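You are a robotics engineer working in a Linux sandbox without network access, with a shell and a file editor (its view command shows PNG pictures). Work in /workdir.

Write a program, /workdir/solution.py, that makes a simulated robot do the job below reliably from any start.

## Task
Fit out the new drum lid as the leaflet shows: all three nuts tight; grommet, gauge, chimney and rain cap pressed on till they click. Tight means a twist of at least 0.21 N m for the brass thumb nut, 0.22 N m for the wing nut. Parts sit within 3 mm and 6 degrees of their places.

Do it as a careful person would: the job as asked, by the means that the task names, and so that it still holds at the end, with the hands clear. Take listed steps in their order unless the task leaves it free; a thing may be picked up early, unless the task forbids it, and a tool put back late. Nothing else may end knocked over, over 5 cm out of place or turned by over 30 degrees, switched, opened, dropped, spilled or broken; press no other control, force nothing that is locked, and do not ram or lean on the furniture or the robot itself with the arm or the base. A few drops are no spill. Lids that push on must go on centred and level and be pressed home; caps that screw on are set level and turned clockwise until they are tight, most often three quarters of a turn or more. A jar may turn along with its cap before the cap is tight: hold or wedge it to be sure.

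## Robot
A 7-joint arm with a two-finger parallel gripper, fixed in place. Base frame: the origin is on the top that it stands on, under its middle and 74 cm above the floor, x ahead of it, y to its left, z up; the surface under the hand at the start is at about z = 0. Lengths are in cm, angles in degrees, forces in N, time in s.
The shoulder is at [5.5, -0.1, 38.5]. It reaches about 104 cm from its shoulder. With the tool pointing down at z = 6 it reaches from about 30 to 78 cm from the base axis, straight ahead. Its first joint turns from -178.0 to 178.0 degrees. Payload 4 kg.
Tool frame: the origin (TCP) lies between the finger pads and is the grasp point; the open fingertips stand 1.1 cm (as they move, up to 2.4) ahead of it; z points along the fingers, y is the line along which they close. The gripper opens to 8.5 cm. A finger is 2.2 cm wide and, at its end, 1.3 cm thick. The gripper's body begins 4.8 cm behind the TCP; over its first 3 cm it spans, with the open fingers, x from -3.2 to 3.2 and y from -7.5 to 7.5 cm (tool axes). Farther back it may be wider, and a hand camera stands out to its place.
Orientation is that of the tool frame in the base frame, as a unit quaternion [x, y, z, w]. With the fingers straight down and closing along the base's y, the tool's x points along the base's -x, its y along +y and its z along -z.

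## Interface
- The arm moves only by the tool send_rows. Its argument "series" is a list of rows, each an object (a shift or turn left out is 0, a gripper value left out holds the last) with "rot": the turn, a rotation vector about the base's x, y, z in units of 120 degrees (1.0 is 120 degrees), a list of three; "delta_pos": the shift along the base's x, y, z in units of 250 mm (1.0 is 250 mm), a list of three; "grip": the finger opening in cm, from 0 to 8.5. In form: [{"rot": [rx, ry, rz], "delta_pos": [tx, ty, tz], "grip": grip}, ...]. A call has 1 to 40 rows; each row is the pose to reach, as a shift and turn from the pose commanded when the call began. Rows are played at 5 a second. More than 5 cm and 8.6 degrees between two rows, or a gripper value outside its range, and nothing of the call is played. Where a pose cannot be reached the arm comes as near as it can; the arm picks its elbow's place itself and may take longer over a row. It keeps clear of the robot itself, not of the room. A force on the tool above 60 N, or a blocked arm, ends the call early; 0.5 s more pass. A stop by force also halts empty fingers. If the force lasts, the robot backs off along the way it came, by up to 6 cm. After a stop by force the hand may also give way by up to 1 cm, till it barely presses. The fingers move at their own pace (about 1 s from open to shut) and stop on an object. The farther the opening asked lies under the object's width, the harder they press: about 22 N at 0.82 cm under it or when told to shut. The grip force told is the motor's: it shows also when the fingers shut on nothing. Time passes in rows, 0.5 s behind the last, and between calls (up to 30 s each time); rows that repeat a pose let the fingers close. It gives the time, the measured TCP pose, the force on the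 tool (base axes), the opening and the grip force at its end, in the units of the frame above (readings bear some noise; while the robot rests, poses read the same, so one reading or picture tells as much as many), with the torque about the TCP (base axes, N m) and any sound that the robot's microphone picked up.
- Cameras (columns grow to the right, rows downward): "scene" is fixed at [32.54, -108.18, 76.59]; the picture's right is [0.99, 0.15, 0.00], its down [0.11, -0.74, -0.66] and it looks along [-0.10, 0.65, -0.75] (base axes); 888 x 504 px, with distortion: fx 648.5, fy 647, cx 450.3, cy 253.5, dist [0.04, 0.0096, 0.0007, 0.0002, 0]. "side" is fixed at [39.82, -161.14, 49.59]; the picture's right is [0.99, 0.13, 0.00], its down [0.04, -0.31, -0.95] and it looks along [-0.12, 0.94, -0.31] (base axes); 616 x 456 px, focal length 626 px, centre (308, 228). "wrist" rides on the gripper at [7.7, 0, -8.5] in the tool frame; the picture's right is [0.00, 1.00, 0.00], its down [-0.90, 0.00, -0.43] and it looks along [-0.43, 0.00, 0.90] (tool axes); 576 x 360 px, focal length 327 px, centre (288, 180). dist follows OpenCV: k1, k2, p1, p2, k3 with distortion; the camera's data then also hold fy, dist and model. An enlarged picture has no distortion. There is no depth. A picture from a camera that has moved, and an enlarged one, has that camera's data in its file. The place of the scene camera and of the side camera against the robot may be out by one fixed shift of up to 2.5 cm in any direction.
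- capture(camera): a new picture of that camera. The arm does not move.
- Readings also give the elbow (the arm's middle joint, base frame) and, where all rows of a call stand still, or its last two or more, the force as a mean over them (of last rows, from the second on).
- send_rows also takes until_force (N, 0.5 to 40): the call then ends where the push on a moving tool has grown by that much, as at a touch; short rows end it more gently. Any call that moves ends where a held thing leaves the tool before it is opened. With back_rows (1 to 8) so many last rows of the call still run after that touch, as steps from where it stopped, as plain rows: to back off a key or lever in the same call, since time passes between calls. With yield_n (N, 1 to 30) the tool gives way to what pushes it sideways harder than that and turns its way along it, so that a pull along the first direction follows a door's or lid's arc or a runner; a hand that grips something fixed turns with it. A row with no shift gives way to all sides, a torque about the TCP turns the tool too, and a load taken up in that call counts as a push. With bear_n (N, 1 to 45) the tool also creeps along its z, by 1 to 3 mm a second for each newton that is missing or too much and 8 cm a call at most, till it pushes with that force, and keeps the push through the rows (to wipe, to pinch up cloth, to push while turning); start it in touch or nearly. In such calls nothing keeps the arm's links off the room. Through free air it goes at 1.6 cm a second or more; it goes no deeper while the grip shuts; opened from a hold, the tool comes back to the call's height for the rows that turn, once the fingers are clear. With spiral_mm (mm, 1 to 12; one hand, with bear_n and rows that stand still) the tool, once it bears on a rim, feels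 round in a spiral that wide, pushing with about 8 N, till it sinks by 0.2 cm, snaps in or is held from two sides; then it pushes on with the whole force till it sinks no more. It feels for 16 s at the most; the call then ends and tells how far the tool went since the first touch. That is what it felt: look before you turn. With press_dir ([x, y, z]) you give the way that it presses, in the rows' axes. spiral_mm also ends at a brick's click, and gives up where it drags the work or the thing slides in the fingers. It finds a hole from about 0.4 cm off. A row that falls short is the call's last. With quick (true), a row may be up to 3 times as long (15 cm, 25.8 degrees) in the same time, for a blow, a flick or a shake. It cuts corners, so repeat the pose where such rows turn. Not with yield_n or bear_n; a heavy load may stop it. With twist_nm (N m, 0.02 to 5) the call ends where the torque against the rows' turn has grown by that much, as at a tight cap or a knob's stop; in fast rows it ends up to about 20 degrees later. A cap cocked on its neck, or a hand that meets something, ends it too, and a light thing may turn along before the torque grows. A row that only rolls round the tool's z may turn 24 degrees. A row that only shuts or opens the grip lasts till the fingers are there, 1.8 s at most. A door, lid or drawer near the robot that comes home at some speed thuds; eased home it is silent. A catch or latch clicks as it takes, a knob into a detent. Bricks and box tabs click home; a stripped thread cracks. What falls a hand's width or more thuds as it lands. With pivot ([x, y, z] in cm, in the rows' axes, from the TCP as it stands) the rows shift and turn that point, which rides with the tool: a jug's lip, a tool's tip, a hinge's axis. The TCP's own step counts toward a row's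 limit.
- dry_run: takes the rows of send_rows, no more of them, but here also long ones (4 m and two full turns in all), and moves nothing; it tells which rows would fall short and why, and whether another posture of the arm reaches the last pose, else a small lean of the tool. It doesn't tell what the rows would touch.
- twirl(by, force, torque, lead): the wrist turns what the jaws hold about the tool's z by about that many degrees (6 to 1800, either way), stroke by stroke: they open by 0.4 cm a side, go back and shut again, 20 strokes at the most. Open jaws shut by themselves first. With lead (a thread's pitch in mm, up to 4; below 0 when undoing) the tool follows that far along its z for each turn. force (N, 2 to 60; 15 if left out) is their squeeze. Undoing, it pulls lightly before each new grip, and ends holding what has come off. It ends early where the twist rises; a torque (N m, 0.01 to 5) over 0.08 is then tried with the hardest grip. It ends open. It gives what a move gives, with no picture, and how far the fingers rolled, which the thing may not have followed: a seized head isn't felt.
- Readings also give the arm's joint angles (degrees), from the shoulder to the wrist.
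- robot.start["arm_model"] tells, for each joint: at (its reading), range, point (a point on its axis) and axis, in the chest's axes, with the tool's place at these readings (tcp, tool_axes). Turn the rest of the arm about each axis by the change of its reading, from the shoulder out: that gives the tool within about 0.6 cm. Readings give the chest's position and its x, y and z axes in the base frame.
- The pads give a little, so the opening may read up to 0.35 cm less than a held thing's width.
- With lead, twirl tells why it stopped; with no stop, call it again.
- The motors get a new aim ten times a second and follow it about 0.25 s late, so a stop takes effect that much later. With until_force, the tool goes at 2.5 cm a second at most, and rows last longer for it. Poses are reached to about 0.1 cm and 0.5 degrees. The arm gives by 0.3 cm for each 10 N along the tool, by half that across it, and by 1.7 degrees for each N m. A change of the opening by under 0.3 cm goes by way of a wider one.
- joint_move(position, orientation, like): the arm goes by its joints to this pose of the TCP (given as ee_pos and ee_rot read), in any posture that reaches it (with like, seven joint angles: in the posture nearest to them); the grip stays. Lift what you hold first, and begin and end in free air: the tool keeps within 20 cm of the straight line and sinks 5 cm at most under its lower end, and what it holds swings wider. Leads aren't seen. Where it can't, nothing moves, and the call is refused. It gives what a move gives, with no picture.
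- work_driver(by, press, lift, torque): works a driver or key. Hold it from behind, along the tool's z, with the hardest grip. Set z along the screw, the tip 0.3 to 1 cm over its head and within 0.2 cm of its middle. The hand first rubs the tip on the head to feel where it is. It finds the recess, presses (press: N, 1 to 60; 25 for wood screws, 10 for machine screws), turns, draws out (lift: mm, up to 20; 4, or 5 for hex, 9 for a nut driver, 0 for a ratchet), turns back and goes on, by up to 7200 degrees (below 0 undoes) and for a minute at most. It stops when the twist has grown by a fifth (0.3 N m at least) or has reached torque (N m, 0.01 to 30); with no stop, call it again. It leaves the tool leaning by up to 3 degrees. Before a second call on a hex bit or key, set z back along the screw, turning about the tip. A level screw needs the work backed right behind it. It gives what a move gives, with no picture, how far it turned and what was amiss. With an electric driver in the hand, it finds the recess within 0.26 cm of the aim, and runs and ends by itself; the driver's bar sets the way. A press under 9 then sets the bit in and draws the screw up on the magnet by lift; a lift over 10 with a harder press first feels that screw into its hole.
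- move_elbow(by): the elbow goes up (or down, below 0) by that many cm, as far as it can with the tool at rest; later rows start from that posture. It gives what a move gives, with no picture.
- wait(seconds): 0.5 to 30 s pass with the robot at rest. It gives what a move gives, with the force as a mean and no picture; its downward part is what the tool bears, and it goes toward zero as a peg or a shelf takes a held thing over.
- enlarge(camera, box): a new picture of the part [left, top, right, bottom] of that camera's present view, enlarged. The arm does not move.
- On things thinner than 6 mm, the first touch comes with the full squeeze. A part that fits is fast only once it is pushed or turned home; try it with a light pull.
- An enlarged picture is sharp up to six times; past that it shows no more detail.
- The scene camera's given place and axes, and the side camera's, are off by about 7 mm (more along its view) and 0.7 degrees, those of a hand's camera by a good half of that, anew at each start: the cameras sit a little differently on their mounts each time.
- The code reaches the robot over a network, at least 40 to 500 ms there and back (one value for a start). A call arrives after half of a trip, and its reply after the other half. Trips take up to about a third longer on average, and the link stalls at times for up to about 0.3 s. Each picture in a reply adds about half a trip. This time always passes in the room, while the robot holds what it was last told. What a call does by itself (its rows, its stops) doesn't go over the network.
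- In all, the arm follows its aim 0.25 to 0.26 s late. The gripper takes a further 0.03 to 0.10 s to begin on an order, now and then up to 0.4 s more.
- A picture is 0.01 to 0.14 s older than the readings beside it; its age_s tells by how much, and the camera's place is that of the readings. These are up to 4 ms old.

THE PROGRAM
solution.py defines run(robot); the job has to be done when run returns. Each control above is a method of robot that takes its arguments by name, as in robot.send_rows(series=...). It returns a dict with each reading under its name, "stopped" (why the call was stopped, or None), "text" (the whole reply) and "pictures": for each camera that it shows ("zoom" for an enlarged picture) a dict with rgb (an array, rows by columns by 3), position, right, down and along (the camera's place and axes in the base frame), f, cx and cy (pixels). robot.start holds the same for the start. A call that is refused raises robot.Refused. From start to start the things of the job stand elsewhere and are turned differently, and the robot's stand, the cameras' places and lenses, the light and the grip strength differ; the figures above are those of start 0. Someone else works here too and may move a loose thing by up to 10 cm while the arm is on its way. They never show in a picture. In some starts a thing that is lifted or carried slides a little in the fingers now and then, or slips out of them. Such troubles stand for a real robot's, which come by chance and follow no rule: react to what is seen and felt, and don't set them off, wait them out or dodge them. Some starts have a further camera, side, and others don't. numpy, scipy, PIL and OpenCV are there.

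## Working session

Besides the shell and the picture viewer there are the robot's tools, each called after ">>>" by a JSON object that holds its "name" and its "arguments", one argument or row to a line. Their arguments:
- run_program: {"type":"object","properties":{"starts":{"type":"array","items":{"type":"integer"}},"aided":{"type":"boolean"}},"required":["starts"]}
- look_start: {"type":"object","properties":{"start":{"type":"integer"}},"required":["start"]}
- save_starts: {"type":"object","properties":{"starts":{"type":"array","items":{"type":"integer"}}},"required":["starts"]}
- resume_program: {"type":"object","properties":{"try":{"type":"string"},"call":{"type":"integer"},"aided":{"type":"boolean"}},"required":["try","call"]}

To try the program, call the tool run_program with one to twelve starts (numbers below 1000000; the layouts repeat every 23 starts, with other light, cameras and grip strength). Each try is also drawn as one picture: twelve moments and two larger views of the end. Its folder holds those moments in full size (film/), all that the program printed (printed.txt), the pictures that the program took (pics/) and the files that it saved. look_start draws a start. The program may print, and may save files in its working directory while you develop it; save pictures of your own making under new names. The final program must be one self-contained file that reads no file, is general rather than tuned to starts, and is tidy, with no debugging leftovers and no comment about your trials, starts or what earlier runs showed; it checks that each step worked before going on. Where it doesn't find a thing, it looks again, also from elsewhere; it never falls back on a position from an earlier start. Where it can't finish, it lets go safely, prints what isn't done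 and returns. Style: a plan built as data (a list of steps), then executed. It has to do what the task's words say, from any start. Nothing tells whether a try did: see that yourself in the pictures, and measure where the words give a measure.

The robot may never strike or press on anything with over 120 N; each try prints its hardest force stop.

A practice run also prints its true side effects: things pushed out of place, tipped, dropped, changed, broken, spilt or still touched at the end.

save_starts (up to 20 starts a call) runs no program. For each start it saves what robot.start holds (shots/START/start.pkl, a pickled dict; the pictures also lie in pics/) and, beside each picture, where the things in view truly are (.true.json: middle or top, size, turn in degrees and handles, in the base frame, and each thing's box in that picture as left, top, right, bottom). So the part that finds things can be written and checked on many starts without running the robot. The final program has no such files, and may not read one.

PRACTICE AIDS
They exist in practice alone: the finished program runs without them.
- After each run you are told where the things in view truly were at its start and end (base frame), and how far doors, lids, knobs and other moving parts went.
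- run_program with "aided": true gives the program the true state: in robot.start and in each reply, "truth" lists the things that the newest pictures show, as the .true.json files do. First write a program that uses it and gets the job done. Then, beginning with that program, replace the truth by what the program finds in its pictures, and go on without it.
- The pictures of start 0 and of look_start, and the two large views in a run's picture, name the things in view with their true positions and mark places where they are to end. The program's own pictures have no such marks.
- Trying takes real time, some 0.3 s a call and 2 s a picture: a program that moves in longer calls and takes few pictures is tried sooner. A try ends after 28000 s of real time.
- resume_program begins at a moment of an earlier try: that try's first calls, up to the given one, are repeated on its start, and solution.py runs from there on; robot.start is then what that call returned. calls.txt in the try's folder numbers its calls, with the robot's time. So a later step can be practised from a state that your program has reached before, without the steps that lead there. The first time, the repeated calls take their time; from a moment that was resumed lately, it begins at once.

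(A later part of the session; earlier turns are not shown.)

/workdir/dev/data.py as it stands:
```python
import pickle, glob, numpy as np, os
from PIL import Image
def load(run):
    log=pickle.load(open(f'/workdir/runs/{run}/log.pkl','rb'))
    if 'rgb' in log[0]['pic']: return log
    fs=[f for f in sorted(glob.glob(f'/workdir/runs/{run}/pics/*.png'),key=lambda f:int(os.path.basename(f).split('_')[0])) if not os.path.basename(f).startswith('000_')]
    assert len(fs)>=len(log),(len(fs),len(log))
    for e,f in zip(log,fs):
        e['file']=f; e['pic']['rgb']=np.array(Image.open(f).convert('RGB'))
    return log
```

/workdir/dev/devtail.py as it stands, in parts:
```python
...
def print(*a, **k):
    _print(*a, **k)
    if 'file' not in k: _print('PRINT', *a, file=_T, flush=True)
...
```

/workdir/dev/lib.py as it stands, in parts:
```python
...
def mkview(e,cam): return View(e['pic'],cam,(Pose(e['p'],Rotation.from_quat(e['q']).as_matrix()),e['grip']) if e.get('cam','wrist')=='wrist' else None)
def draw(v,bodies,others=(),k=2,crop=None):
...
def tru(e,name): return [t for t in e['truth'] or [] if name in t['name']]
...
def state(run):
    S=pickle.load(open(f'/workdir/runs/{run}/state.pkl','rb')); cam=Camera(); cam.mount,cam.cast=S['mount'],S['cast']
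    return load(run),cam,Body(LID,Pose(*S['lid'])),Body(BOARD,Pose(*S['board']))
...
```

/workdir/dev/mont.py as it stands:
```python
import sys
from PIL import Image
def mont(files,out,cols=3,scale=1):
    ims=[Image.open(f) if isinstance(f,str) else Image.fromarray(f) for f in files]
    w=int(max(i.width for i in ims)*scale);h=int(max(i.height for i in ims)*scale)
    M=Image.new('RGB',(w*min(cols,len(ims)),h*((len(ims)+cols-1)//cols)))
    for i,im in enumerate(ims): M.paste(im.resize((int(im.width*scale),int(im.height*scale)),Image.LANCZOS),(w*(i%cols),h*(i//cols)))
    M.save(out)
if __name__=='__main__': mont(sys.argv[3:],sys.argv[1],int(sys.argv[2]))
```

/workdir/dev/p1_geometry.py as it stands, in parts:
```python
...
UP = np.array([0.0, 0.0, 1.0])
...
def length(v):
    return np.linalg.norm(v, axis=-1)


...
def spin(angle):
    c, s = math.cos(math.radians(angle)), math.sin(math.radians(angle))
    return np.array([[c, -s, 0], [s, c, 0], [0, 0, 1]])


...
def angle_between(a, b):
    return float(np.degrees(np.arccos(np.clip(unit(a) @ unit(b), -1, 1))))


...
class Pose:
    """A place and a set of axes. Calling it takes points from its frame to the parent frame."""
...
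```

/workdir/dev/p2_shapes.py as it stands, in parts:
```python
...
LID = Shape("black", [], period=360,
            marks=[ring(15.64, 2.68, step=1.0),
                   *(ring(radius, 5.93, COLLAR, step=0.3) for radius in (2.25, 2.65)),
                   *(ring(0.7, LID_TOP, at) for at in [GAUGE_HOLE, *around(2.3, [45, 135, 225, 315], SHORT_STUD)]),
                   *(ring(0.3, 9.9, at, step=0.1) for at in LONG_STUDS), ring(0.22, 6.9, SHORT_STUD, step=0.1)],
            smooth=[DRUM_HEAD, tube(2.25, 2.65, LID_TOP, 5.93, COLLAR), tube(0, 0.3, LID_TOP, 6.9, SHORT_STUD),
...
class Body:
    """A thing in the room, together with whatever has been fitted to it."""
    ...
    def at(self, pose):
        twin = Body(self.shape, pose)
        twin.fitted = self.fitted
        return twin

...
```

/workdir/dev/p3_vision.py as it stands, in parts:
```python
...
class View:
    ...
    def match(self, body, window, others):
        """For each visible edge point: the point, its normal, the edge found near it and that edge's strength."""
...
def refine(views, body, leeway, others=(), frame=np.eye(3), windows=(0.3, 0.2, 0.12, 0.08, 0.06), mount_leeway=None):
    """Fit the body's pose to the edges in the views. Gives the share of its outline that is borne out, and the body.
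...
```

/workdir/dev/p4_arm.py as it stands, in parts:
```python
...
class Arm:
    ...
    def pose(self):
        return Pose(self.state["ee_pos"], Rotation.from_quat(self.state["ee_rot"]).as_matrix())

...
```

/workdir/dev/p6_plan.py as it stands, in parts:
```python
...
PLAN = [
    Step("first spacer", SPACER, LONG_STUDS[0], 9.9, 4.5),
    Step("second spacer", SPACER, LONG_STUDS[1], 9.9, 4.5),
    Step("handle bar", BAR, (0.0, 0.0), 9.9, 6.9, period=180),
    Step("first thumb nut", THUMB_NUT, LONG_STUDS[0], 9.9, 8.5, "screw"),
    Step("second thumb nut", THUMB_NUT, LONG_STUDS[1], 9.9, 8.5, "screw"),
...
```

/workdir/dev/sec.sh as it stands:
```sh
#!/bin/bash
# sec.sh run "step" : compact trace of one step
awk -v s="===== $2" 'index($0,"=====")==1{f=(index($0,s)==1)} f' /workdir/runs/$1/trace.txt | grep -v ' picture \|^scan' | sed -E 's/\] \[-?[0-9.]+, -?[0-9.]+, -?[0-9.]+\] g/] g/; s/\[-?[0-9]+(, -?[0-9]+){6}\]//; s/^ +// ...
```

```bash
cd /workdir/dev; grep -h "refine new drum lid \[0.4" ../runs/023_start69/trace.txt ../runs/023_start78/trace.txt ../runs/022_start54/trace.txt | cut -c30-200; grep -c . ../runs/023_start69/trace.txt; for s in 69 70 71 72 74 75 77 80; do grep "^sink" ../runs/023_start$s/trace.txt | awk '{printf "%s/%s ", $3,$5}'; echo; done
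```

```text
, 0] q 0.68 moved [0.01 0.01 0.  ] [ 0.    0.   -0.09] [ 13.89 -31.74  -0.  ] tilt 0.0 yaw -45.8 | true-est [-0.09 -0.06  0.05] tilt 0 yaw -46.0
, 0] q 0.70 moved [0.01 0.01 0.  ] [0.   0.   0.09] [ 13.9  -31.74  -0.  ] tilt 0.0 yaw -45.7 | true-est [-0.1  -0.06  0.05] tilt 0 yaw -46.0
, 0] q 0.81 moved [-0.    0.02  0.  ] [ 0.    0.   -0.02] [ 13.9  -31.72  -0.  ] tilt 0.0 yaw -45.7 | true-est [-0.1  -0.08  0.05] tilt 0 yaw -46.0
, 0] q 0.61 moved [-0.    0.01  0.  ] [ 0.    0.   -0.04] [ 13.89 -31.71  -0.  ] tilt 0.0 yaw -45.8 | true-est [-0.09 -0.09  0.05] tilt 0 yaw -46.0
, 0] q 0.56 moved [0.28 0.24 0.  ] [ 0.    0.   -0.66] [ 14.17 -31.47  -0.  ] tilt 0.0 yaw -46.4 | true-est [-0.27 -0.23  0.05] tilt 0 yaw -46.0
, 0] q 0.55 moved [ 0.04 -0.01  0.  ] [0.   0.   0.04] [ 14.21 -31.48  -0.  ] tilt 0.0 yaw -46.4 | true-est [-0.31 -0.22  0.05] tilt 0 yaw -46.0
, 0] q 0.54 moved [-0.05 -0.01  0.  ] [ 0.    0.   -0.14] [ 14.16 -31.5   -0.  ] tilt 0.0 yaw -46.5 | true-est [-0.26 -0.2   0.05] tilt 0 yaw -46.0
, 0] q 0.56 moved [-0.01 -0.03  0.  ] [0.   0.   0.17] [ 14.15 -31.53  -0.  ] tilt 0.0 yaw -46.4 | true-est [-0.25 -0.17  0.05] tilt 0 yaw -46.0
, 0] q 0.54 moved [-0.02 -0.    0.  ] [ 0.    0.   -0.11] [ 14.13 -31.53  -0.  ] tilt 0.0 yaw -46.5 | true-est [-0.23 -0.17  0.05] tilt 0 yaw -46.0
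, 0] q 0.56 moved [0.04 0.05 0.  ] [0.   0.   0.11] [ 14.17 -31.48  -0.  ] tilt 0.0 yaw -46.4 | true-est [-0.27 -0.22  0.05] tilt 0 yaw -46.0
, 0] q 0.69 moved [-0.14 -0.13  0.  ] [0.   0.   0.09] [ 14.03 -31.61  -0.  ] tilt 0.0 yaw -46.3 | true-est [-0.13  0.01  0.05] tilt 0 yaw -46.0
, 0] q 0.63 moved [-0.08 -0.05  0.  ] [0.   0.   0.07] [ 13.94 -31.66  -0.  ] tilt 0.0 yaw -46.2 | true-est [-0.04  0.06  0.05] tilt 0 yaw -46.0
, 0] q 0.53 moved [-0.02 -0.01  0.  ] [0.   0.   0.13] [ 13.93 -31.67  -0.  ] tilt 0.0 yaw -46.1 | true-est [-0.03  0.07  0.05] tilt 0 yaw -46.0
, 0] q 0.51 moved [0.02 0.01 0.  ] [ 0.    0.   -0.41] [ 13.95 -31.66  -0.  ] tilt 0.0 yaw -46.5 | true-est [-0.05  0.06  0.05] tilt 0 yaw -46.0
, 0] q 0.61 moved [-0.03  0.05  0.  ] [0.   0.   0.04] [ 13.92 -31.61  -0.  ] tilt 0.0 yaw -46.5 | true-est [-0.02  0.01  0.05] tilt 0 yaw -46.0
, 0] q 0.67 moved [-0.   -0.01  0.  ] [ 0.    0.   -0.16] [ 13.47 -31.59  -0.  ] tilt 0.0 yaw -44.1 | true-est [-0.07 -0.01  0.05] tilt 0 yaw -44.0
, 0] q 0.64 moved [-0.01  0.03  0.  ] [0.   0.   0.15] [ 13.46 -31.56  -0.  ] tilt 0.0 yaw -44.0 | true-est [-0.06 -0.04  0.05] tilt 0 yaw -44.0
, 0] q 0.72 moved [ 0.01 -0.03  0.  ] [0.   0.   0.02] [ 13.48 -31.59  -0.  ] tilt 0.0 yaw -44.0 | true-est [-0.08 -0.01  0.05] tilt 0 yaw -44.0
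, 0] q 0.58 moved [-0.01 -0.03  0.  ] [ 0.    0.   -0.05] [ 13.47 -31.62  -0.  ] tilt 0.0 yaw -44.0 | true-est [-0.07  0.02  0.05] tilt 0 yaw -44.0
, 0] q 0.46 moved [-0.16 -0.14  0.  ] [ 0.   0.  -0.2] [ 13.3  -31.75  -0.  ] tilt 0.0 yaw -44.2 | true-est [0.1  0.15 0.05] tilt 0 yaw -44.0
, 0] q 0.45 moved [ 0.01 -0.01  0.  ] [0.   0.   0.04] [ 13.31 -31.77  -0.  ] tilt 0.0 yaw -44.2 | true-est [0.09 0.17 0.05] tilt 0 yaw -44.0
, 0] q 0.43 moved [-0.   -0.03  0.  ] [0.   0.   0.13] [ 13.31 -31.8   -0.  ] tilt 0.0 yaw -44.0 | true-est [0.09 0.2  0.05] tilt 0 yaw -44.0
, 0] q 0.46 moved [-0.02  0.03  0.  ] [ 0.    0.   -0.16] [ 13.29 -31.77  -0.  ] tilt 0.0 yaw -44.2 | true-est [0.11 0.17 0.05] tilt 0 yaw -44.0
, 0] q 0.43 moved [-0.01 -0.02  0.  ] [ 0.  0. -0.] [ 13.29 -31.8   -0.  ] tilt 0.0 yaw -44.2 | true-est [0.11 0.2  0.05] tilt 0 yaw -44.0
, 0] q 0.55 moved [0.48 0.22 0.  ] [0.  0.  0.8] [ 13.77 -31.58  -0.  ] tilt 0.0 yaw -43.4 | true-est [-0.37 -0.12  0.05] tilt 0 yaw -44.0
, 0] q 0.61 moved [-0.11 -0.03  0.  ] [ 0.    0.   -0.21] [ 13.65 -31.61  -0.  ] tilt 0.0 yaw -43.6 | true-est [-0.25 -0.09  0.05] tilt 0 yaw -44.0
, 0] q 0.57 moved [ 0. -0.  0.] [ 0.    0.   -0.01] [ 13.66 -31.61  -0.  ] tilt 0.0 yaw -43.6 | true-est [-0.26 -0.09  0.05] tilt 0 yaw -44.0
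, 0] q 0.55 moved [-0.   -0.03  0.  ] [ 0.    0.   -0.37] [ 13.66 -31.64  -0.  ] tilt 0.0 yaw -44.0 | true-est [-0.26 -0.06  0.05] tilt 0 yaw -44.0
, 0] q 0.51 moved [-0.32 -0.15  0.  ] [0.   0.   0.35] [ 13.34 -31.79  -0.  ] tilt 0.0 yaw -43.6 | true-est [0.06 0.19 0.05] tilt 0 yaw -44.0
, 0] q 0.55 moved [0.44 0.25 0.  ] [0.   0.   0.05] [ 13.78 -31.54  -0.  ] tilt 0.0 yaw -43.6 | true-est [-0.38 -0.06  0.05] tilt 0 yaw -44.0
, 0] q 0.54 moved [-0.07 -0.05  0.  ] [ 0.    0.   -0.93] [ 13.72 -31.59  -0.  ] tilt 0.0 yaw -44.5 | true-est [-0.32 -0.01  0.05] tilt 0 yaw -44.0
, 0] q 0.56 moved [ 0.02 -0.01  0.  ] [0.   0.   0.79] [ 13.74 -31.6   -0.  ] tilt 0.0 yaw -43.7 | true-est [-0.34  0.    0.05] tilt 0 yaw -44.0
, 0] q 0.56 moved [0.05 0.05 0.  ] [0.   0.   0.23] [ 13.79 -31.56  -0.  ] tilt 0.0 yaw -43.5 | true-est [-0.39 -0.04  0.05] tilt 0 yaw -44.0
, 0] q 0.57 moved [-0.02 -0.    0.  ] [ 0.    0.   -0.09] [ 13.76 -31.56  -0.  ] tilt 0.0 yaw -43.6 | true-est [-0.36 -0.04  0.05] tilt 0 yaw -44.0
, 0] q 0.67 moved [-0.04  0.01 -0.  ] [ 0.    0.   -0.17] [ 15.06 -33.16   0.  ] tilt 0.0 yaw -44.3 | true-est [ 0.04 -0.04  0.05] tilt 0 yaw -44.0
, 0] q 0.66 moved [ 0.06 -0.01  0.  ] [0.   0.   0.25] [ 15.13 -33.17   0.  ] tilt 0.0 yaw -44.0 | true-est [-0.03 -0.03  0.05] tilt 0 yaw -44.0
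, 0] q 0.37 moved [-0.04 -0.1   0.  ] [ 0.    0.   -0.33] [ 15.08 -33.27   0.  ] tilt 0.0 yaw -44.4 | true-est [0.02 0.07 0.05] tilt 0 yaw -44.0
, 0] q 0.47 moved [0.06 0.06 0.  ] [0.   0.   0.24] [ 15.14 -33.21   0.  ] tilt 0.0 yaw -44.1 | true-est [-0.04  0.01  0.05] tilt 0 yaw -44.0
, 0] q 0.39 moved [-0.42  0.4   0.  ] [0.   0.   3.68] [ 14.72 -32.81   0.  ] tilt 0.0 yaw -40.4 | true-est [ 0.38 -0.39  0.05] tilt 0 yaw -44.0
, 0] q 0.21 moved [-0.37  0.3   0.  ] [ 0.    0.   -2.79] [ 14.35 -32.51   0.  ] tilt 0.0 yaw -43.2 | true-est [ 0.75 -0.69  0.05] tilt 0 yaw -44.0
, 0] q 0.59 moved [ 0.02 -0.03  0.  ] [0.   0.   0.21] [ 15.14 -33.18   0.  ] tilt 0.0 yaw -44.0 | true-est [-0.04 -0.02  0.05] tilt 0 yaw -44.0
, 0] q 0.61 moved [-0.08  0.03  0.  ] [ 0.    0.   -0.42] [ 15.06 -33.15   0.  ] tilt 0.0 yaw -44.4 | true-est [ 0.04 -0.05  0.05] tilt 0 yaw -44.0
956
0.03/5.40 -0.04/5.40 -0.09/3.00 0.79/1.40 1.36/1.40 1.31/1.40 1.34/1.40 1.20/1.40 1.30/1.40 0.71/1.40 0.81/1.40 0.31/2.40 0.16/2.10 0.60/1.70 -0.09/0.80 
-0.03/5.40 0.01/5.40 -0.14/3.00 0.85/1.40 0.78/1.40 0.26/2.40 -0.10/2.40 1.85/2.10 1.94/2.10 0.33/2.10 0.55/1.70 0.64/0.80 0.62/0.80 -0.16/0.80 
-0.06/5.40 -0.08/5.40 -0.11/3.00 0.78/1.40 0.88/1.40 0.31/2.40 0.41/2.10 0.56/1.70 -0.11/0.80 
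-0.06/5.40 0.00/5.40 -0.01/3.00 0.77/1.40 0.94/1.40 0.25/2.40 0.28/2.10 0.61/1.70 -0.02/0.80 
-0.07/5.40 0.00/5.40 -0.16/3.00 0.82/1.40 0.80/1.40 0.25/2.40 0.13/2.10 0.50/1.70 0.01/0.80 
-0.02/5.40 -0.04/5.40 -0.07/3.00 0.81/1.40 0.79/1.40 0.18/2.40 0.16/2.10 0.58/1.70 -0.05/0.80 
-0.07/5.40 -0.00/5.40 -0.11/3.00 0.77/1.40 0.73/1.40 0.32/2.40 0.09/2.10 0.59/1.70 -0.17/0.80 
0.01/5.40 -0.08/5.40 -0.05/3.00 0.84/1.40 0.81/1.40 0.30/2.40 0.19/2.10 0.58/1.70 -0.20/0.80 
```

```bash
cd /workdir/dev; export OMP_NUM_THREADS=1; ./sec.sh 023_start69 "second thumb" 230 | cut -c1-230 | head -40; grep -n "picture" ../runs/023_start69/trace.txt | sed -n '40,52p'
```

```text
===== second thumb nut call 322
323 send 19 [36.69, -67.48, 13.42] F [0.21, -0.33, -0.11] g 8.48 0.1   
325 send 7 [44.28, -63.38, 13.48] F [0.33, 0.2, -0.1] g 8.48 0.0   
recognise thumb q 0.62 [ 41.04 -66.45   1.05] tilt 0.0 yaw 0.0 | true-est [-0.04 -0.05 -0.  ] tilt 0 yaw -45.0 [0.4s]
best square lean 12 slants 12/12 w 2.85 hand [-0.26  0.26  2.65] cost 0.80 pick [69.12  4.82 51.79 21.11] place [ 34.54  46.46  14.84 108.23] target [ 18.17 -35.68   8.5 ] tilt 0 yaw 29 [0.2s]
327 send 8 [40.79, -66.03, 6.95] F [0.17, -0.13, -0.24] g 4.32 0.1   
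refine thumb [0.1, 0.1, 0.1] q 0.67 moved [ 0.1  -0.07  0.23] [0. 0. 0.] [ 41.14 -66.52   1.28] tilt 0.0 yaw 0.0 | true-est [-0.14  0.02 -0.23] tilt 0 yaw -45.0
refine thumb [0.2, 0.2, 0.2] q 0.55 moved [ 0.   -0.01  0.  ] [0. 0. 0.] [ 41.04 -66.46   1.05] tilt 0.0 yaw 0.0 | true-est [-0.04 -0.04 -0.  ] tilt 0 yaw -45.0
329 send 2 [40.8, -66.14, 6.97] F [-0.2, 0.2, -0.7] g 4.32 0.1   
330 send 7 until=5.0 [40.79, -66.18, 4.22] F [-0.1, 0.5, -0.5] g 4.32 0.1   
331 send 6 until=2.5 [40.78, -66.21, 3.66] F [-0.3, 0.4, -0.1] g 4.32 0.1   
332 send 2 [40.8, -66.15, 3.67] F [-0.2, 0.11, 0.0] g 2.87 30.7   
333 send 7 until=8.0 [40.77, -66.28, 6.22] F [0.6, 0.0, -0.7] g 2.87 30.7   
334 send 17 [17.78, -35.61, 15.06] F [-0.2, 0.24, -0.65] g 2.87 31.5   
refine thumb [0.05, 0.03, 0.05] q 0.69 moved [0.07 0.01 0.01] [0.05 0.34 0.  ] [ 18.2  -35.69  12.46] tilt 0.3 yaw 28.5 | true-est [-0.1  -0.01 -0.11] tilt 1 yaw -16.0
check_hold held [-0.13 -0.03  2.63] [ 18.2  -35.69  12.46] tilt 0.3 yaw 28.5 | true-est [-0.1  -0.01 -0.11] tilt 1 yaw -16.0 [1.0s]
refine new drum lid [0.4, 0.4, 0] q 0.69 moved [-0.14 -0.13  0.  ] [0.   0.   0.09] [ 14.03 -31.61  -0.  ] tilt 0.0 yaw -46.3 | true-est [-0.13  0.01  0.05] tilt 0 yaw -46.0
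337 send 4 [17.67, -35.71, 12.86] F [0.3, 0.5, -1.1] g 2.87 30.3   
338 send 2 [17.66, -35.73, 12.87] F [-0.2, -0.5, 0.2] g 2.87 30.7   
339 send 13 until=4.0 [17.61, -35.74, 11.9] F [-1.0, 0.3, -1.4] g 2.87 30.9   row 11: FORCE by as much as was asked; t
340 send 3 [17.61, -35.74, 11.9] F [0.14, 0.12, -1.12] g 2.87 30.8   
341 send 4 until=4.0 [17.61, -35.75, 11.9] F [0.0, 0.5, -0.1] g 2.87 30.9   row 4: FORCE by as much as was asked; th
sink left 0.81 of 1.40 [0.0s]
342 send 2 [17.61, -35.75, 11.9] F [0.21, -0.04, 0.06] g 4.32 0.1   
343 send 3 [17.14, -35.64, 13.93] F [0.7, 0.0, 0.1] g 4.32 0.0   
344 send 1 [17.13, -35.66, 15.16] F [-0.8, 0.5, -0.1] g 4.32 0.0   
345 send 13 [14.03, -37.03, 21.71] F [-0.23, -0.01, 0.06] g 8.53 0.0   
347 send 7 [22.19, -34.22, 21.71] F [0.17, 0.35, 0.17] g 8.53 0.0   
recognise thumb q 0.63 [ 17.98 -35.84   9.3 ] tilt 0.0 yaw 28.9 | true-est [-0.08  0.04 -0.05] tilt 0 yaw -16.0 [0.6s]
349 send 18 [17.97, -35.87, 14.83] F [-0.3, 0.7, -0.5] g 3.94 0.0   
350 send 13 until=4.0 [17.97, -35.88, 11.28] F [0.3, -0.3, 0.6] g 3.94 0.1   
351 send 2 [17.94, -35.84, 11.3] F [-0.59, 1.31, 0.61] g 2.69 30.4   
352 send 2 [17.94, -35.83, 11.3] F [-0.8, 1.6, 2.7] g 2.69 31.0   
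353 send 9 twist=0.12 [17.9, -35.82, 11.24] F [-1.9, 1.4, 1.7] g 2.69 30.4   
354 send 2 [17.9, -35.82, 11.24] F [-0.26, 0.4, 0.04] g 4.0 0.0   
355 send 9 [17.94, -35.8, 11.21] F [-0.3, 1.1, 0.3] g 4.0 0.2   
356 send 2 [17.98, -35.84, 11.21] F [0.3, 0.3, -0.2] g 4.0 0.0   
357 send 2 [17.97, -35.82, 11.22] F [-0.28, 0.44, 0.29] g 2.69 31.0   
358 send 2 [17.97, -35.82, 11.21] F [-1.8, 1.1, 3.1] g 2.69 30.8   
359 send 9 twist=0.12 [17.87, -35.84, 11.15] F [-3.5, 1.5, 0.1] g 2.69 30.7   
210:    131 picture 39 zoom
228:    147 picture 40 zoom
230:    149 picture 41 zoom
234:    151 picture 42 zoom
243:    158 picture 43 zoom
244:    159 picture 44 wrist
254:    165 picture 45 zoom
255:    166 picture 46 wrist
268:    175 picture 47 zoom
269:    176 picture 48 wrist
279:    182 picture 49 zoom
280:    183 picture 50 wrist
292:    191 picture 51 zoom
```

```bash
cd /workdir/dev; export OMP_NUM_THREADS=1; sed -n '226,268p' ../runs/023_start69/trace.txt | cut -c1-230; cat > t52.py <<'E'
from lib import *
run='023_start69'; L,cam,lid,board=state(run)
for s in PLAN[:3]: lid.fitted.append(Body(s.shape,Pose([*s.spot,s.seat])))
ims=[]
for i in (45,46):
    v=mkview(L[i],cam)
    for p,y in (([13.89,-31.71,0],-45.8),([14.17,-31.47,0],-46.4)):
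        ims.append(cv2.resize(draw(v,[lid.at(Pose(p,spin(y)))],k=2),(900,562)))
mont(ims,'/tmp/a.png',2,1)
E
python3 t52.py
```

```text
    145 send 2 t 401.2 [26.53, -55.69, 8.29] F [0.6, 0.3, 0.1] [-0.02, -0.04, 0.01] g 4.11 0.0 [-111, 88, -68, 58, 32, 69, 94]  
    146 send 23 t 406.7 [24.63, -56.37, 14.01] F [-0.01, -0.18, 0.0] [0.04, 0.02, 0.01] g 8.55 0.1 [-86, 51, -24, 85, 29, 39, -17]  
    147 picture 40 zoom
    148 send 7 t 409.5 [32.7, -52.86, 13.9] F [0.36, 0.09, -0.02] [-0.01, 0.01, -0.02] g 8.55 0.1 [-76, 51, -23, 86, 30, 39, -27]  
    149 picture 41 zoom
recognise thumb q 0.57 [ 29.73 -54.35   2.33] tilt 90.2 yaw -126.3 | true-est [-0.05  0.05 -0.02] tilt 90 yaw -67.0 [0.3s]
best square lean 48 slants 42/48 w 2.85 hand [1.12 0.65 2.11] cost 3.91 pick [ 64.85  41.85  70.37 133.9 ] place [ 30.92  68.01  44.43 -10.3 ] target [  9.85 -27.55   8.5 ] tilt 0 yaw -1 [0.7s]
    150 send 24 t 417.1 [27.68, -55.16, 8.25] F [-0.29, -0.01, -0.08] [0.01, 0.0, -0.01] g 4.23 0.1 [-110, 89, -69, 58, 33, 69, 93]  
    151 picture 42 zoom
refine thumb [0.1, 0.1, 0.1] q 0.61 moved [-0.04 -0.02 -0.06] [0. 0. 0.] [ 29.7  -54.37   2.36] tilt 90.2 yaw -126.3 | true-est [-0.01  0.07 -0.06] tilt 90 yaw -67.0
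refine thumb [0.2, 0.2, 0.2] q 0.53 moved [-0.01 -0.01 -0.1 ] [0. 0. 0.] [ 29.73 -54.35   2.32] tilt 90.2 yaw -126.3 | true-est [-0.04  0.05 -0.02] tilt 90 yaw -67.0
    152 send 2 t 419.0 [27.81, -55.16, 8.26] F [0.3, -0.5, 0.2] [-0.02, 0.0, 0.02] g 4.23 0.1 [-110, 89, -69, 58, 33, 69, 93]  
    153 send 10 until=5.0 t 421.9 [27.77, -55.21, 4.14] F [0.3, 0.0, 0.0] [0.0, -0.01, -0.02] g 4.23 0.0 [-109, 92, -67, 56, 33, 68, 96]  
    154 send 6 until=2.5 t 423.9 [27.77, -55.16, 3.6] F [-0.6, 0.3, -1.2] [0.01, -0.03, 0.03] g 4.23 0.0 [-109, 94, -69, 56, 35, 68, 95]  
    155 send 2 t 425.6 [27.78, -55.2, 3.62] F [-0.11, -0.04, -0.28] [-0.03, 0.03, -0.04] g 2.7 30.5 [-109, 94, -69, 55, 35, 68, 95]  
    156 send 7 until=8.0 t 427.8 [27.83, -55.18, 6.36] F [0.5, 0.0, -0.4] [-0.01, 0.06, 0.03] g 2.7 30.6 [-110, 91, -69, 57, 34, 69, 94]  
    157 send 23 t 433.3 [10.99, -26.93, 14.46] F [0.0, 0.4, -0.82] [-0.01, -0.01, 0.0] g 2.7 31.0 [-54, 53, -29, 134, 72, 68, -14]  
    158 picture 43 zoom
    159 picture 44 wrist
refine thumb [0.05, 0.03, 0.05] q 0.75 moved [ 0.    0.04 -0.01] [ 0.1  -0.35  0.  ] [  9.88 -27.52  12.33] tilt 0.7 yaw -1.0 | true-est [ 0.03 -0.08  0.02] tilt 1 yaw -38.0
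check_hold held [ 0.73 -0.03  2.36] [  9.88 -27.52  12.33] tilt 0.7 yaw -1.0 | true-est [ 0.03 -0.08  0.02] tilt 1 yaw -38.0 [1.0s]
refine new drum lid [0.4, 0.4, 0] q 0.56 moved [0.28 0.24 0.  ] [ 0.    0.   -0.66] [ 14.17 -31.47  -0.  ] tilt 0.0 yaw -46.4 | true-est [-0.27 -0.23  0.05] tilt 0 yaw -46.0
    160 send 4 t 437.4 [11.35, -26.67, 12.38] F [-0.2, 0.6, -1.0] [0.01, -0.01, 0.02] g 2.7 30.9 [-53, 58, -28, 133, 73, 68, -17]  
    161 send 13 until=4.0 t 439.7 [11.32, -26.71, 11.97] F [-0.5, 0.0, -0.5] [-0.05, 0.01, 0.02] g 2.7 31.1 [-52, 58, -28, 133, 74, 68, -18]  row 7: FORCE by as much as was asked; th
    162 send 3 t 441.2 [11.32, -26.71, 11.97] F [0.28, 0.02, 0.32] [-0.02, 0.01, 0.0] g 2.7 30.8 [-52, 58, -28, 133, 74, 68, -18]  
    163 send 9 until=4.0 t 442.9 [11.33, -26.71, 11.97] F [-0.3, -0.4, 0.5] [-0.01, -0.02, 0.0] g 2.7 31.0 [-52, 58, -28, 133, 74, 68, -18]  row 4: FORCE by as much as was asked; th
sink left 1.36 of 1.40 [0.0s]
    164 send 4 t 444.5 [11.29, -26.67, 14.54] F [-0.2, 0.3, -1.1] [-0.03, -0.04, 0.03] g 2.7 30.8 [-53, 54, -29, 134, 70, 68, -14]  
    165 picture 45 zoom
    166 picture 46 wrist
refine thumb [0.05, 0.03, 0.05] q 0.75 moved [ 0.01  0.03 -0.04] [ 0.32 -0.27  0.  ] [ 10.16 -27.22  12.39] tilt 0.5 yaw -1.4 | true-est [-0.05 -0.07  0.06] tilt 1 yaw -38.0
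check_hold held [ 0.77 -0.06  2.37] [ 10.16 -27.22  12.39] tilt 0.5 yaw -1.4 | true-est [-0.05 -0.07  0.06] tilt 1 yaw -38.0 [0.8s]
refine new drum lid [0.4, 0.4, 0] q 0.55 moved [ 0.04 -0.01  0.  ] [0.   0.   0.04] [ 14.21 -31.48  -0.  ] tilt 0.0 yaw -46.4 | true-est [-0.31 -0.22  0.05] tilt 0 yaw -46.0
    167 send 4 t 448.4 [11.29, -26.78, 12.44] F [-0.5, 0.0, -0.3] [-0.04, -0.01, 0.0] g 2.7 30.6 [-52, 58, -27, 133, 73, 68, -18]  
    168 send 2 t 449.6 [11.3, -26.78, 12.45] F [-0.6, -0.3, -0.7] [0.0, -0.01, -0.02] g 2.7 31.2 [-52, 58, -27, 133, 73, 68, -18]  
    169 send 2 t 450.9 [11.39, -26.65, 12.42] F [0.5, 0.0, -0.1] [0.0, -0.01, -0.01] g 2.7 30.4 [-52, 58, -27, 132, 72, 68, -18]  
    170 send 2 t 452.1 [11.38, -26.66, 12.29] F [-0.2, 0.3, -1.3] [-0.01, -0.02, -0.03] g 2.7 31.0 [-51, 58, -27, 132, 73, 68, -18]  
    171 send 13 until=4.0 t 454.4 [11.35, -26.69, 11.95] F [0.5, -0.6, -0.2] [-0.01, -0.01, 0.06] g 2.7 30.8 [-51, 58, -27, 133, 73, 67, -18]  row 7: FORCE by as much as was asked; th
    172 send 3 t 455.9 [11.35, -26.69, 11.95] F [0.61, -0.04, 0.4] [0.03, 0.01, 0.02] g 2.7 30.8 [-51, 58, -27, 133, 73, 67, -18]  
    173 send 9 until=4.0 t 457.5 [11.36, -26.68, 11.95] F [0.6, 0.0, 0.7] [-0.03, 0.01, -0.01] g 2.7 31.1 [-51, 58, -27, 133, 73, 67, -18]  row 4: FORCE by as much as was asked; th
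sink left 1.31 of 1.40 [0.0s]
    174 send 4 t 459.2 [11.42, -26.75, 14.48] F [-0.2, 0.9, -0.2] [-0.04, -0.02, 0.0] g 2.7 30.9 [-52, 54, -28, 133, 70, 68, -14]  
    175 picture 47 zoom
```

View /tmp/a.png

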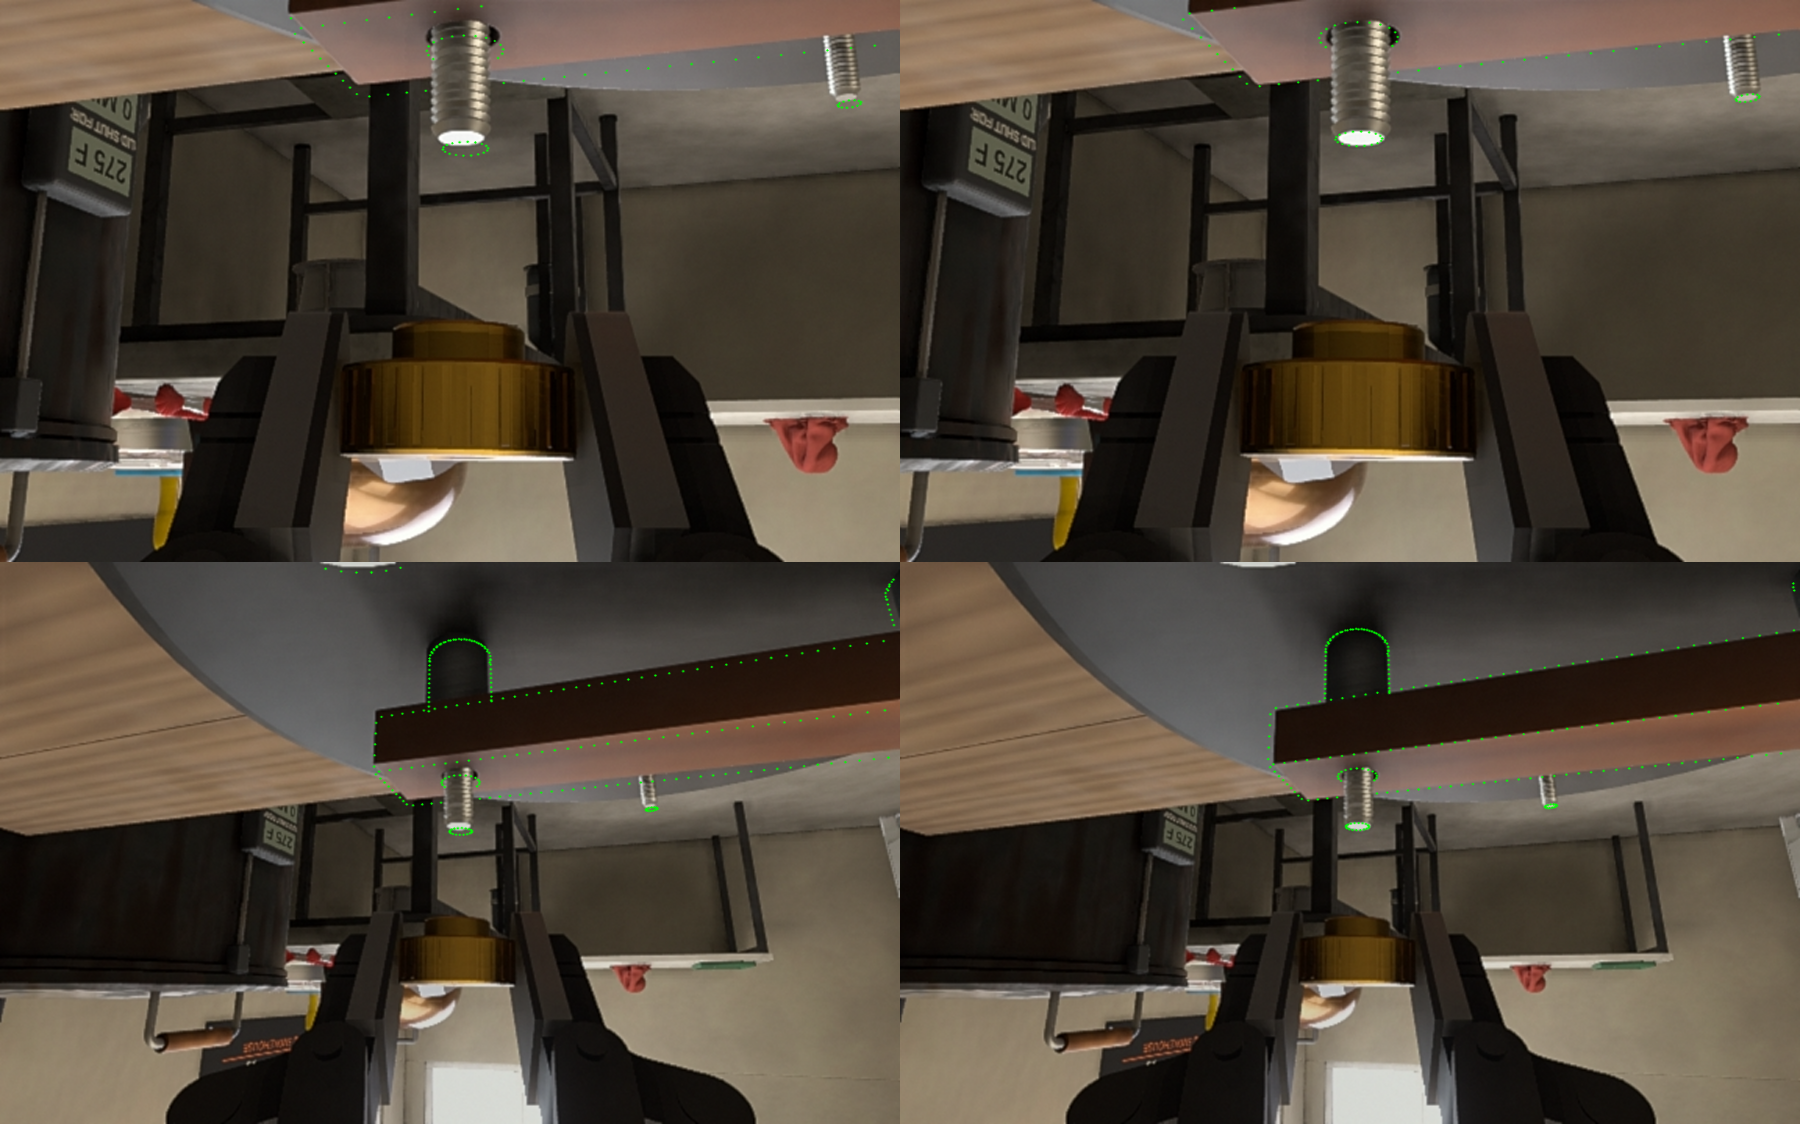

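```bash
cd /workdir/dev; export OMP_NUM_THREADS=1; cat > t53.py <<'E'
from lib import *
import re,glob,os
def vec(s): return np.array(s.split(),float)
names=[s.name for s in PLAN]; out=[]
for f in sorted(glob.glob('/workdir/runs/02[23]_start*/trace.txt'))[int(sys.argv[1])::2]:
    run=f.split('/')[3]; L=None; fresh=False; done=[]; cur=None; failed=set()
    for l in open(f):
        if l.startswith('====='):
            if cur and used: done.append(cur)
            cur=[s for s in PLAN if s.name in l and l.split(' t ')[0][6:]==s.name][0]; used=False
        if 'FAILED' in l: cur=None
        if l.startswith('recognise'): used=True
        if l.startswith('best'): fresh=True
        m=re.match(r'\s+\d+ picture (\d+) wrist',l)
        if m: pic=int(m[1])
        m=re.match(r'check_hold held \[[^]]*\] \[([^]]*)\] tilt ([\d.]+) yaw ([-\d.]+)',l)
        if m: held=Body(cur.shape,Pose(vec(m[1]),spin(float(m[3]))))
        m=re.match(r'refine new drum lid \[0.4.*q ([\d.]+) moved \[([^]]*)\] \[([^]]*)\] \[([^]]*)\] tilt [\d.]+ yaw ([-\d.]+).*true-est \[([^]]*)\]',l)
        if m and fresh:
            fresh=False
            if L is None: L,cam,lid,board=state(run)
            lid=Body(LID,Pose(vec(m[4])-vec(m[2]),spin(float(m[5])-vec(m[3])[2]))); true=vec(m[4])+vec(m[6]); ty=float(l.split('yaw')[-1])
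            lid.fitted=[Body(s.shape,Pose([*s.spot,s.seat])) for s in done]
            V=[mkview(L[pic],cam),mkview(L[pic-1],cam)]; spot=np.array([*cur.spot,cur.mouth]); el=90-angle_between(V[0].pose.place-lid.pose(spot),UP)
            T=Pose(true,spin(ty))(spot); r=[el,length((T-lid.pose(spot))[:2])]
            for z in (0,.03,.15):
                q,b=refine(V,lid,[.4,.4,z,0,0,2],[held],windows=(0.6,0.4,0.25,0.15,0.1,0.07)); r+=[length((T-b.pose(spot))[:2]),q]
            out.append(r)
            if el<45: print(run,cur.name,np.array(r),flush=True)
np.save(f'/tmp/l{sys.argv[1]}.npy',out)
E
time (python3 t53.py 0 & python3 t53.py 1; wait); python3 -c "
import numpy as np
A=np.vstack([np.load(f'/tmp/l{k}.npy') for k in (0,1)])
for lo,hi in ((0,35),(35,50),(50,60),(60,70),(70,91)):
    k=(A[:,0]>=lo)&(A[:,0]<hi); print(lo,k.sum(),A[k].mean(0).round(3),A[k].max(0).round(2))
"
```

```text
022_start46 chimney [33.39  0.09  0.13  0.56  0.16  0.57  0.18  0.58]
022_start46 chimney [33.3   0.17  0.08  0.53  0.08  0.53  0.12  0.53]
022_start49 first thumb nut [18.88  0.09  0.04  0.55  0.2   0.66  0.25  0.67]
022_start49 grommet [29.39  0.08  0.17  0.55  0.13  0.7   0.13  0.71]
022_start49 chimney [31.12  0.19  0.29  0.64  0.27  0.64  0.26  0.64]
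022_start48 damper disc [35.48  0.07  0.15  0.5   0.15  0.51  0.15  0.51]
022_start49 rain cap [27.23  0.28  0.25  0.66  0.21  0.68  0.21  0.68]
022_start48 grommet [27.29  0.11  0.17  0.45  0.05  0.5   0.05  0.51]
022_start51 first thumb nut [18.56  0.09  0.24  0.47  0.16  0.52  0.14  0.52]
022_start52 washer [23.66  0.1   0.34  0.42  0.18  0.49  0.15  0.49]
022_start55 second spacer [42.25  0.07  0.11  0.72  0.11  0.72  0.11  0.72]
022_start52 chimney [34.24  0.12  0.25  0.54  0.26  0.54  0.25  0.54]
022_start55 rain cap [23.51  0.03  0.1   0.71  0.05  0.73  0.05  0.73]
022_start73 second thumb nut [21.11  0.03  0.19  0.45  0.03  0.5   0.08  0.51]
022_start73 second thumb nut [20.97  0.25  0.22  0.43  0.05  0.51  0.07  0.52]
022_start57 washer [29.1   0.1   0.22  0.51  0.13  0.56  0.12  0.58]
022_start57 gauge [35.72  0.08  0.12  0.48  0.05  0.54  0.04  0.54]
023_start69 first thumb nut [18.41  0.04  0.42  0.55  0.26  0.62  0.18  0.62]
023_start76 first thumb nut [16.68  0.05  0.21  0.55  0.09  0.57  0.1   0.59]
023_start76 first thumb nut [22.95  0.22  0.2   0.41  0.12  0.46  0.1   0.47]
023_start76 first thumb nut [17.56  0.32  0.23  0.53  0.14  0.6   0.18  0.61]
023_start76 first thumb nut [17.91  0.05  0.28  0.35  0.07  0.46  0.04  0.47]
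023_start76 first thumb nut [17.99  0.19  0.15  0.36  0.03  0.45  0.07  0.47]
023_start78 first thumb nut [19.01  0.06  0.17  0.46  0.09  0.6   0.12  0.61]
023_start78 first thumb nut [18.32  0.13  0.34  0.54  0.09  0.71  0.04  0.73]
023_start78 first thumb nut [24.14  0.26  0.24  0.51  0.15  0.58  0.13  0.58]
023_start78 first thumb nut [18.48  0.23  0.36  0.54  0.19  0.64  0.12  0.66]
023_start78 first thumb nut [18.81  0.36  0.36  0.51  0.17  0.62  0.12  0.64]
0 25 [23.28   0.146  0.224  0.511  0.134  0.577  0.131  0.587] [34.24  0.36  0.42  0.71  0.27  0.73  0.26  0.73]
35 7 [42.947  1.509  1.535  0.527  1.524  0.538  1.532  0.537] [48.15  9.98  9.96  0.76  9.96  0.76 10.02  0.76]
50 103 [57.008  0.094  0.095  0.602  0.092  0.619  0.093  0.625] [59.96  0.28  0.25  0.85  0.21  0.87  0.21  0.86]
60 72 [62.914  0.251  0.238  0.628  0.237  0.644  0.236  0.648] [69.92  9.97  9.86  0.83  9.83  0.87  9.69  0.87]
70 18 [72.976  0.668  0.662  0.546  0.662  0.551  0.662  0.555] [77.17  9.98  9.98  0.68  9.98  0.69 10.    0.7 ]
real	2m40.690s
user	5m5.299s
sys	0m9.672s
```

```bash
cd /workdir/dev; grep -h "new drum lid" ../runs/022_start47/trace.txt | cut -c1-200 | tail -22; cat ../runs/022_start47/printed.txt | tail
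```

```text
refine new drum lid [1, 1, 0] q 0.39 moved [-0.01  0.13  0.  ] [0.   0.   1.25] [ 13.57 -33.31   0.  ] tilt 0.0 yaw -46.8 | true-est [0.33 0.01 0.05] tilt 0 yaw -46.0
refine new drum lid [1, 1, 0.03] q 0.75 moved [ 0.4   0.04 -0.  ] [0.   0.   0.31] [ 13.97 -33.27  -0.  ] tilt 0.0 yaw -46.4 | true-est [-0.07 -0.03  0.05] tilt 0 yaw -46.0
refine new drum lid [0.4, 0.4, 0] q 0.64 moved [ 0.01 -0.01  0.  ] [0.   0.   0.02] [ 13.98 -33.28  -0.  ] tilt 0.0 yaw -46.4 | true-est [-0.08 -0.02  0.05] tilt 0 yaw -46.0
refine new drum lid [0.4, 0.4, 0] q 0.64 moved [-0.02 -0.    0.  ] [0.   0.   0.07] [ 13.96 -33.28  -0.  ] tilt 0.0 yaw -46.4 | true-est [-0.06 -0.02  0.05] tilt 0 yaw -46.0
refine new drum lid [0.4, 0.4, 0] q 0.51 moved [0.08 0.06 0.  ] [0.   0.   0.36] [ 14.04 -33.23  -0.  ] tilt 0.0 yaw -46.0 | true-est [-0.04 -0.07  0.05] tilt 0 yaw -46.0
refine new drum lid [0.4, 0.4, 0] q 0.50 moved [ 0.06 -0.12  0.  ] [ 0.    0.   -0.74] [ 14.1  -33.34  -0.  ] tilt 0.0 yaw -46.7 | true-est [-0.1   0.04  0.05] tilt 0 yaw -46.0
refine new drum lid [0.4, 0.4, 0] q 0.49 moved [-0.03 -0.02  0.  ] [0.   0.   0.61] [ 14.07 -33.36  -0.  ] tilt 0.0 yaw -46.1 | true-est [-0.07  0.06  0.05] tilt 0 yaw -46.0
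refine new drum lid [0.4, 0.4, 0] q 0.56 moved [-0.01 -0.01  0.  ] [0.   0.   0.02] [ 14.05 -33.37  -0.  ] tilt 0.0 yaw -46.1 | true-est [-0.05  0.07  0.05] tilt 0 yaw -46.0
refine new drum lid [0.4, 0.4, 0] q 0.57 moved [-0.01  0.01  0.  ] [0.   0.   0.02] [ 14.05 -33.36  -0.  ] tilt 0.0 yaw -46.1 | true-est [-0.05  0.06  0.05] tilt 0 yaw -46.0
refine new drum lid [0.4, 0.4, 0] q 0.53 moved [0.06 0.1  0.  ] [ 0.    0.   -0.38] [ 14.1  -33.26  -0.  ] tilt 0.0 yaw -46.5 | true-est [-0.1  -0.04  0.05] tilt 0 yaw -46.0
refine new drum lid [0.4, 0.4, 0] q 0.57 moved [-0.01 -0.04  0.  ] [0.   0.   0.22] [ 14.1 -33.3  -0. ] tilt 0.0 yaw -46.2 | true-est [-0.1  -0.    0.05] tilt 0 yaw -46.0
refine new drum lid [0.4, 0.4, 0] q 0.08 moved [-0.    0.07  0.  ] [ 0.    0.   -1.15] [ 14.09 -33.23  -0.  ] tilt 0.0 yaw -47.4 | true-est [-8.09  7.43  0.05] tilt 0 yaw -56.0
refine new drum lid [0.4, 0.4, 0] q 0.09 moved [-0.1   0.02  0.  ] [ 0.    0.   -0.13] [ 14.   -33.27  -0.  ] tilt 0.0 yaw -46.4 | true-est [-8.    7.47  0.05] tilt 0 yaw -56.0
refine new drum lid [0.4, 0.4, 0] q 0.05 moved [-0.09 -0.62  0.  ] [0.   0.   2.82] [ 14.01 -33.92  -0.  ] tilt 0.0 yaw -43.4 | true-est [-8.01  8.12  0.05] tilt 0 yaw -56.0
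gauge: the lid is no longer where it was; trying again
gauge: the fingers met something on the way down; trying again
gauge: the fingers met something on the way down; trying again
gauge: the fingers met something on the way down; trying again
gauge: the lid is no longer where it was; trying again
gauge: the lid is no longer where it was; trying again
gauge: the fingers met something on the way down; trying again
FAILED gauge too many attempts at the gauge failed
FAILED chimney the part was not found
end t 2523.8 calls 1060 cpu 2179
```

```bash
cd /workdir/dev; export OMP_NUM_THREADS=1; cat > t54.py <<'E'
from lib import *
L,cam,lid,board=state('022_start47'); last=None
for i,e in enumerate(L):
    t=tru(e,'drum lid')
    if t and (last is None or length(np.array(t[0]['centre'])-last)>.25): print(i,e['n'],e['tag'],t[0]['centre'],t[0]['yaw']); last=np.array(t[0]['centre'])
    if t: prev=(i,e['n'])
E
python3 t54.py; diff <(sed -n '/def insert/,/def sink/p' ../runs/022_start47/solution.py) <(sed -n '/def insert/,/def sink/p' p5_job.py p6_plan.py)
```

```text
0 2  [13.9, -33.3, 5.0] -46.0
130 797 gauge [9.4, -29.4, 5.0] -53.0
135 817 gauge [6.0, -25.8, 5.0] -56.0
```

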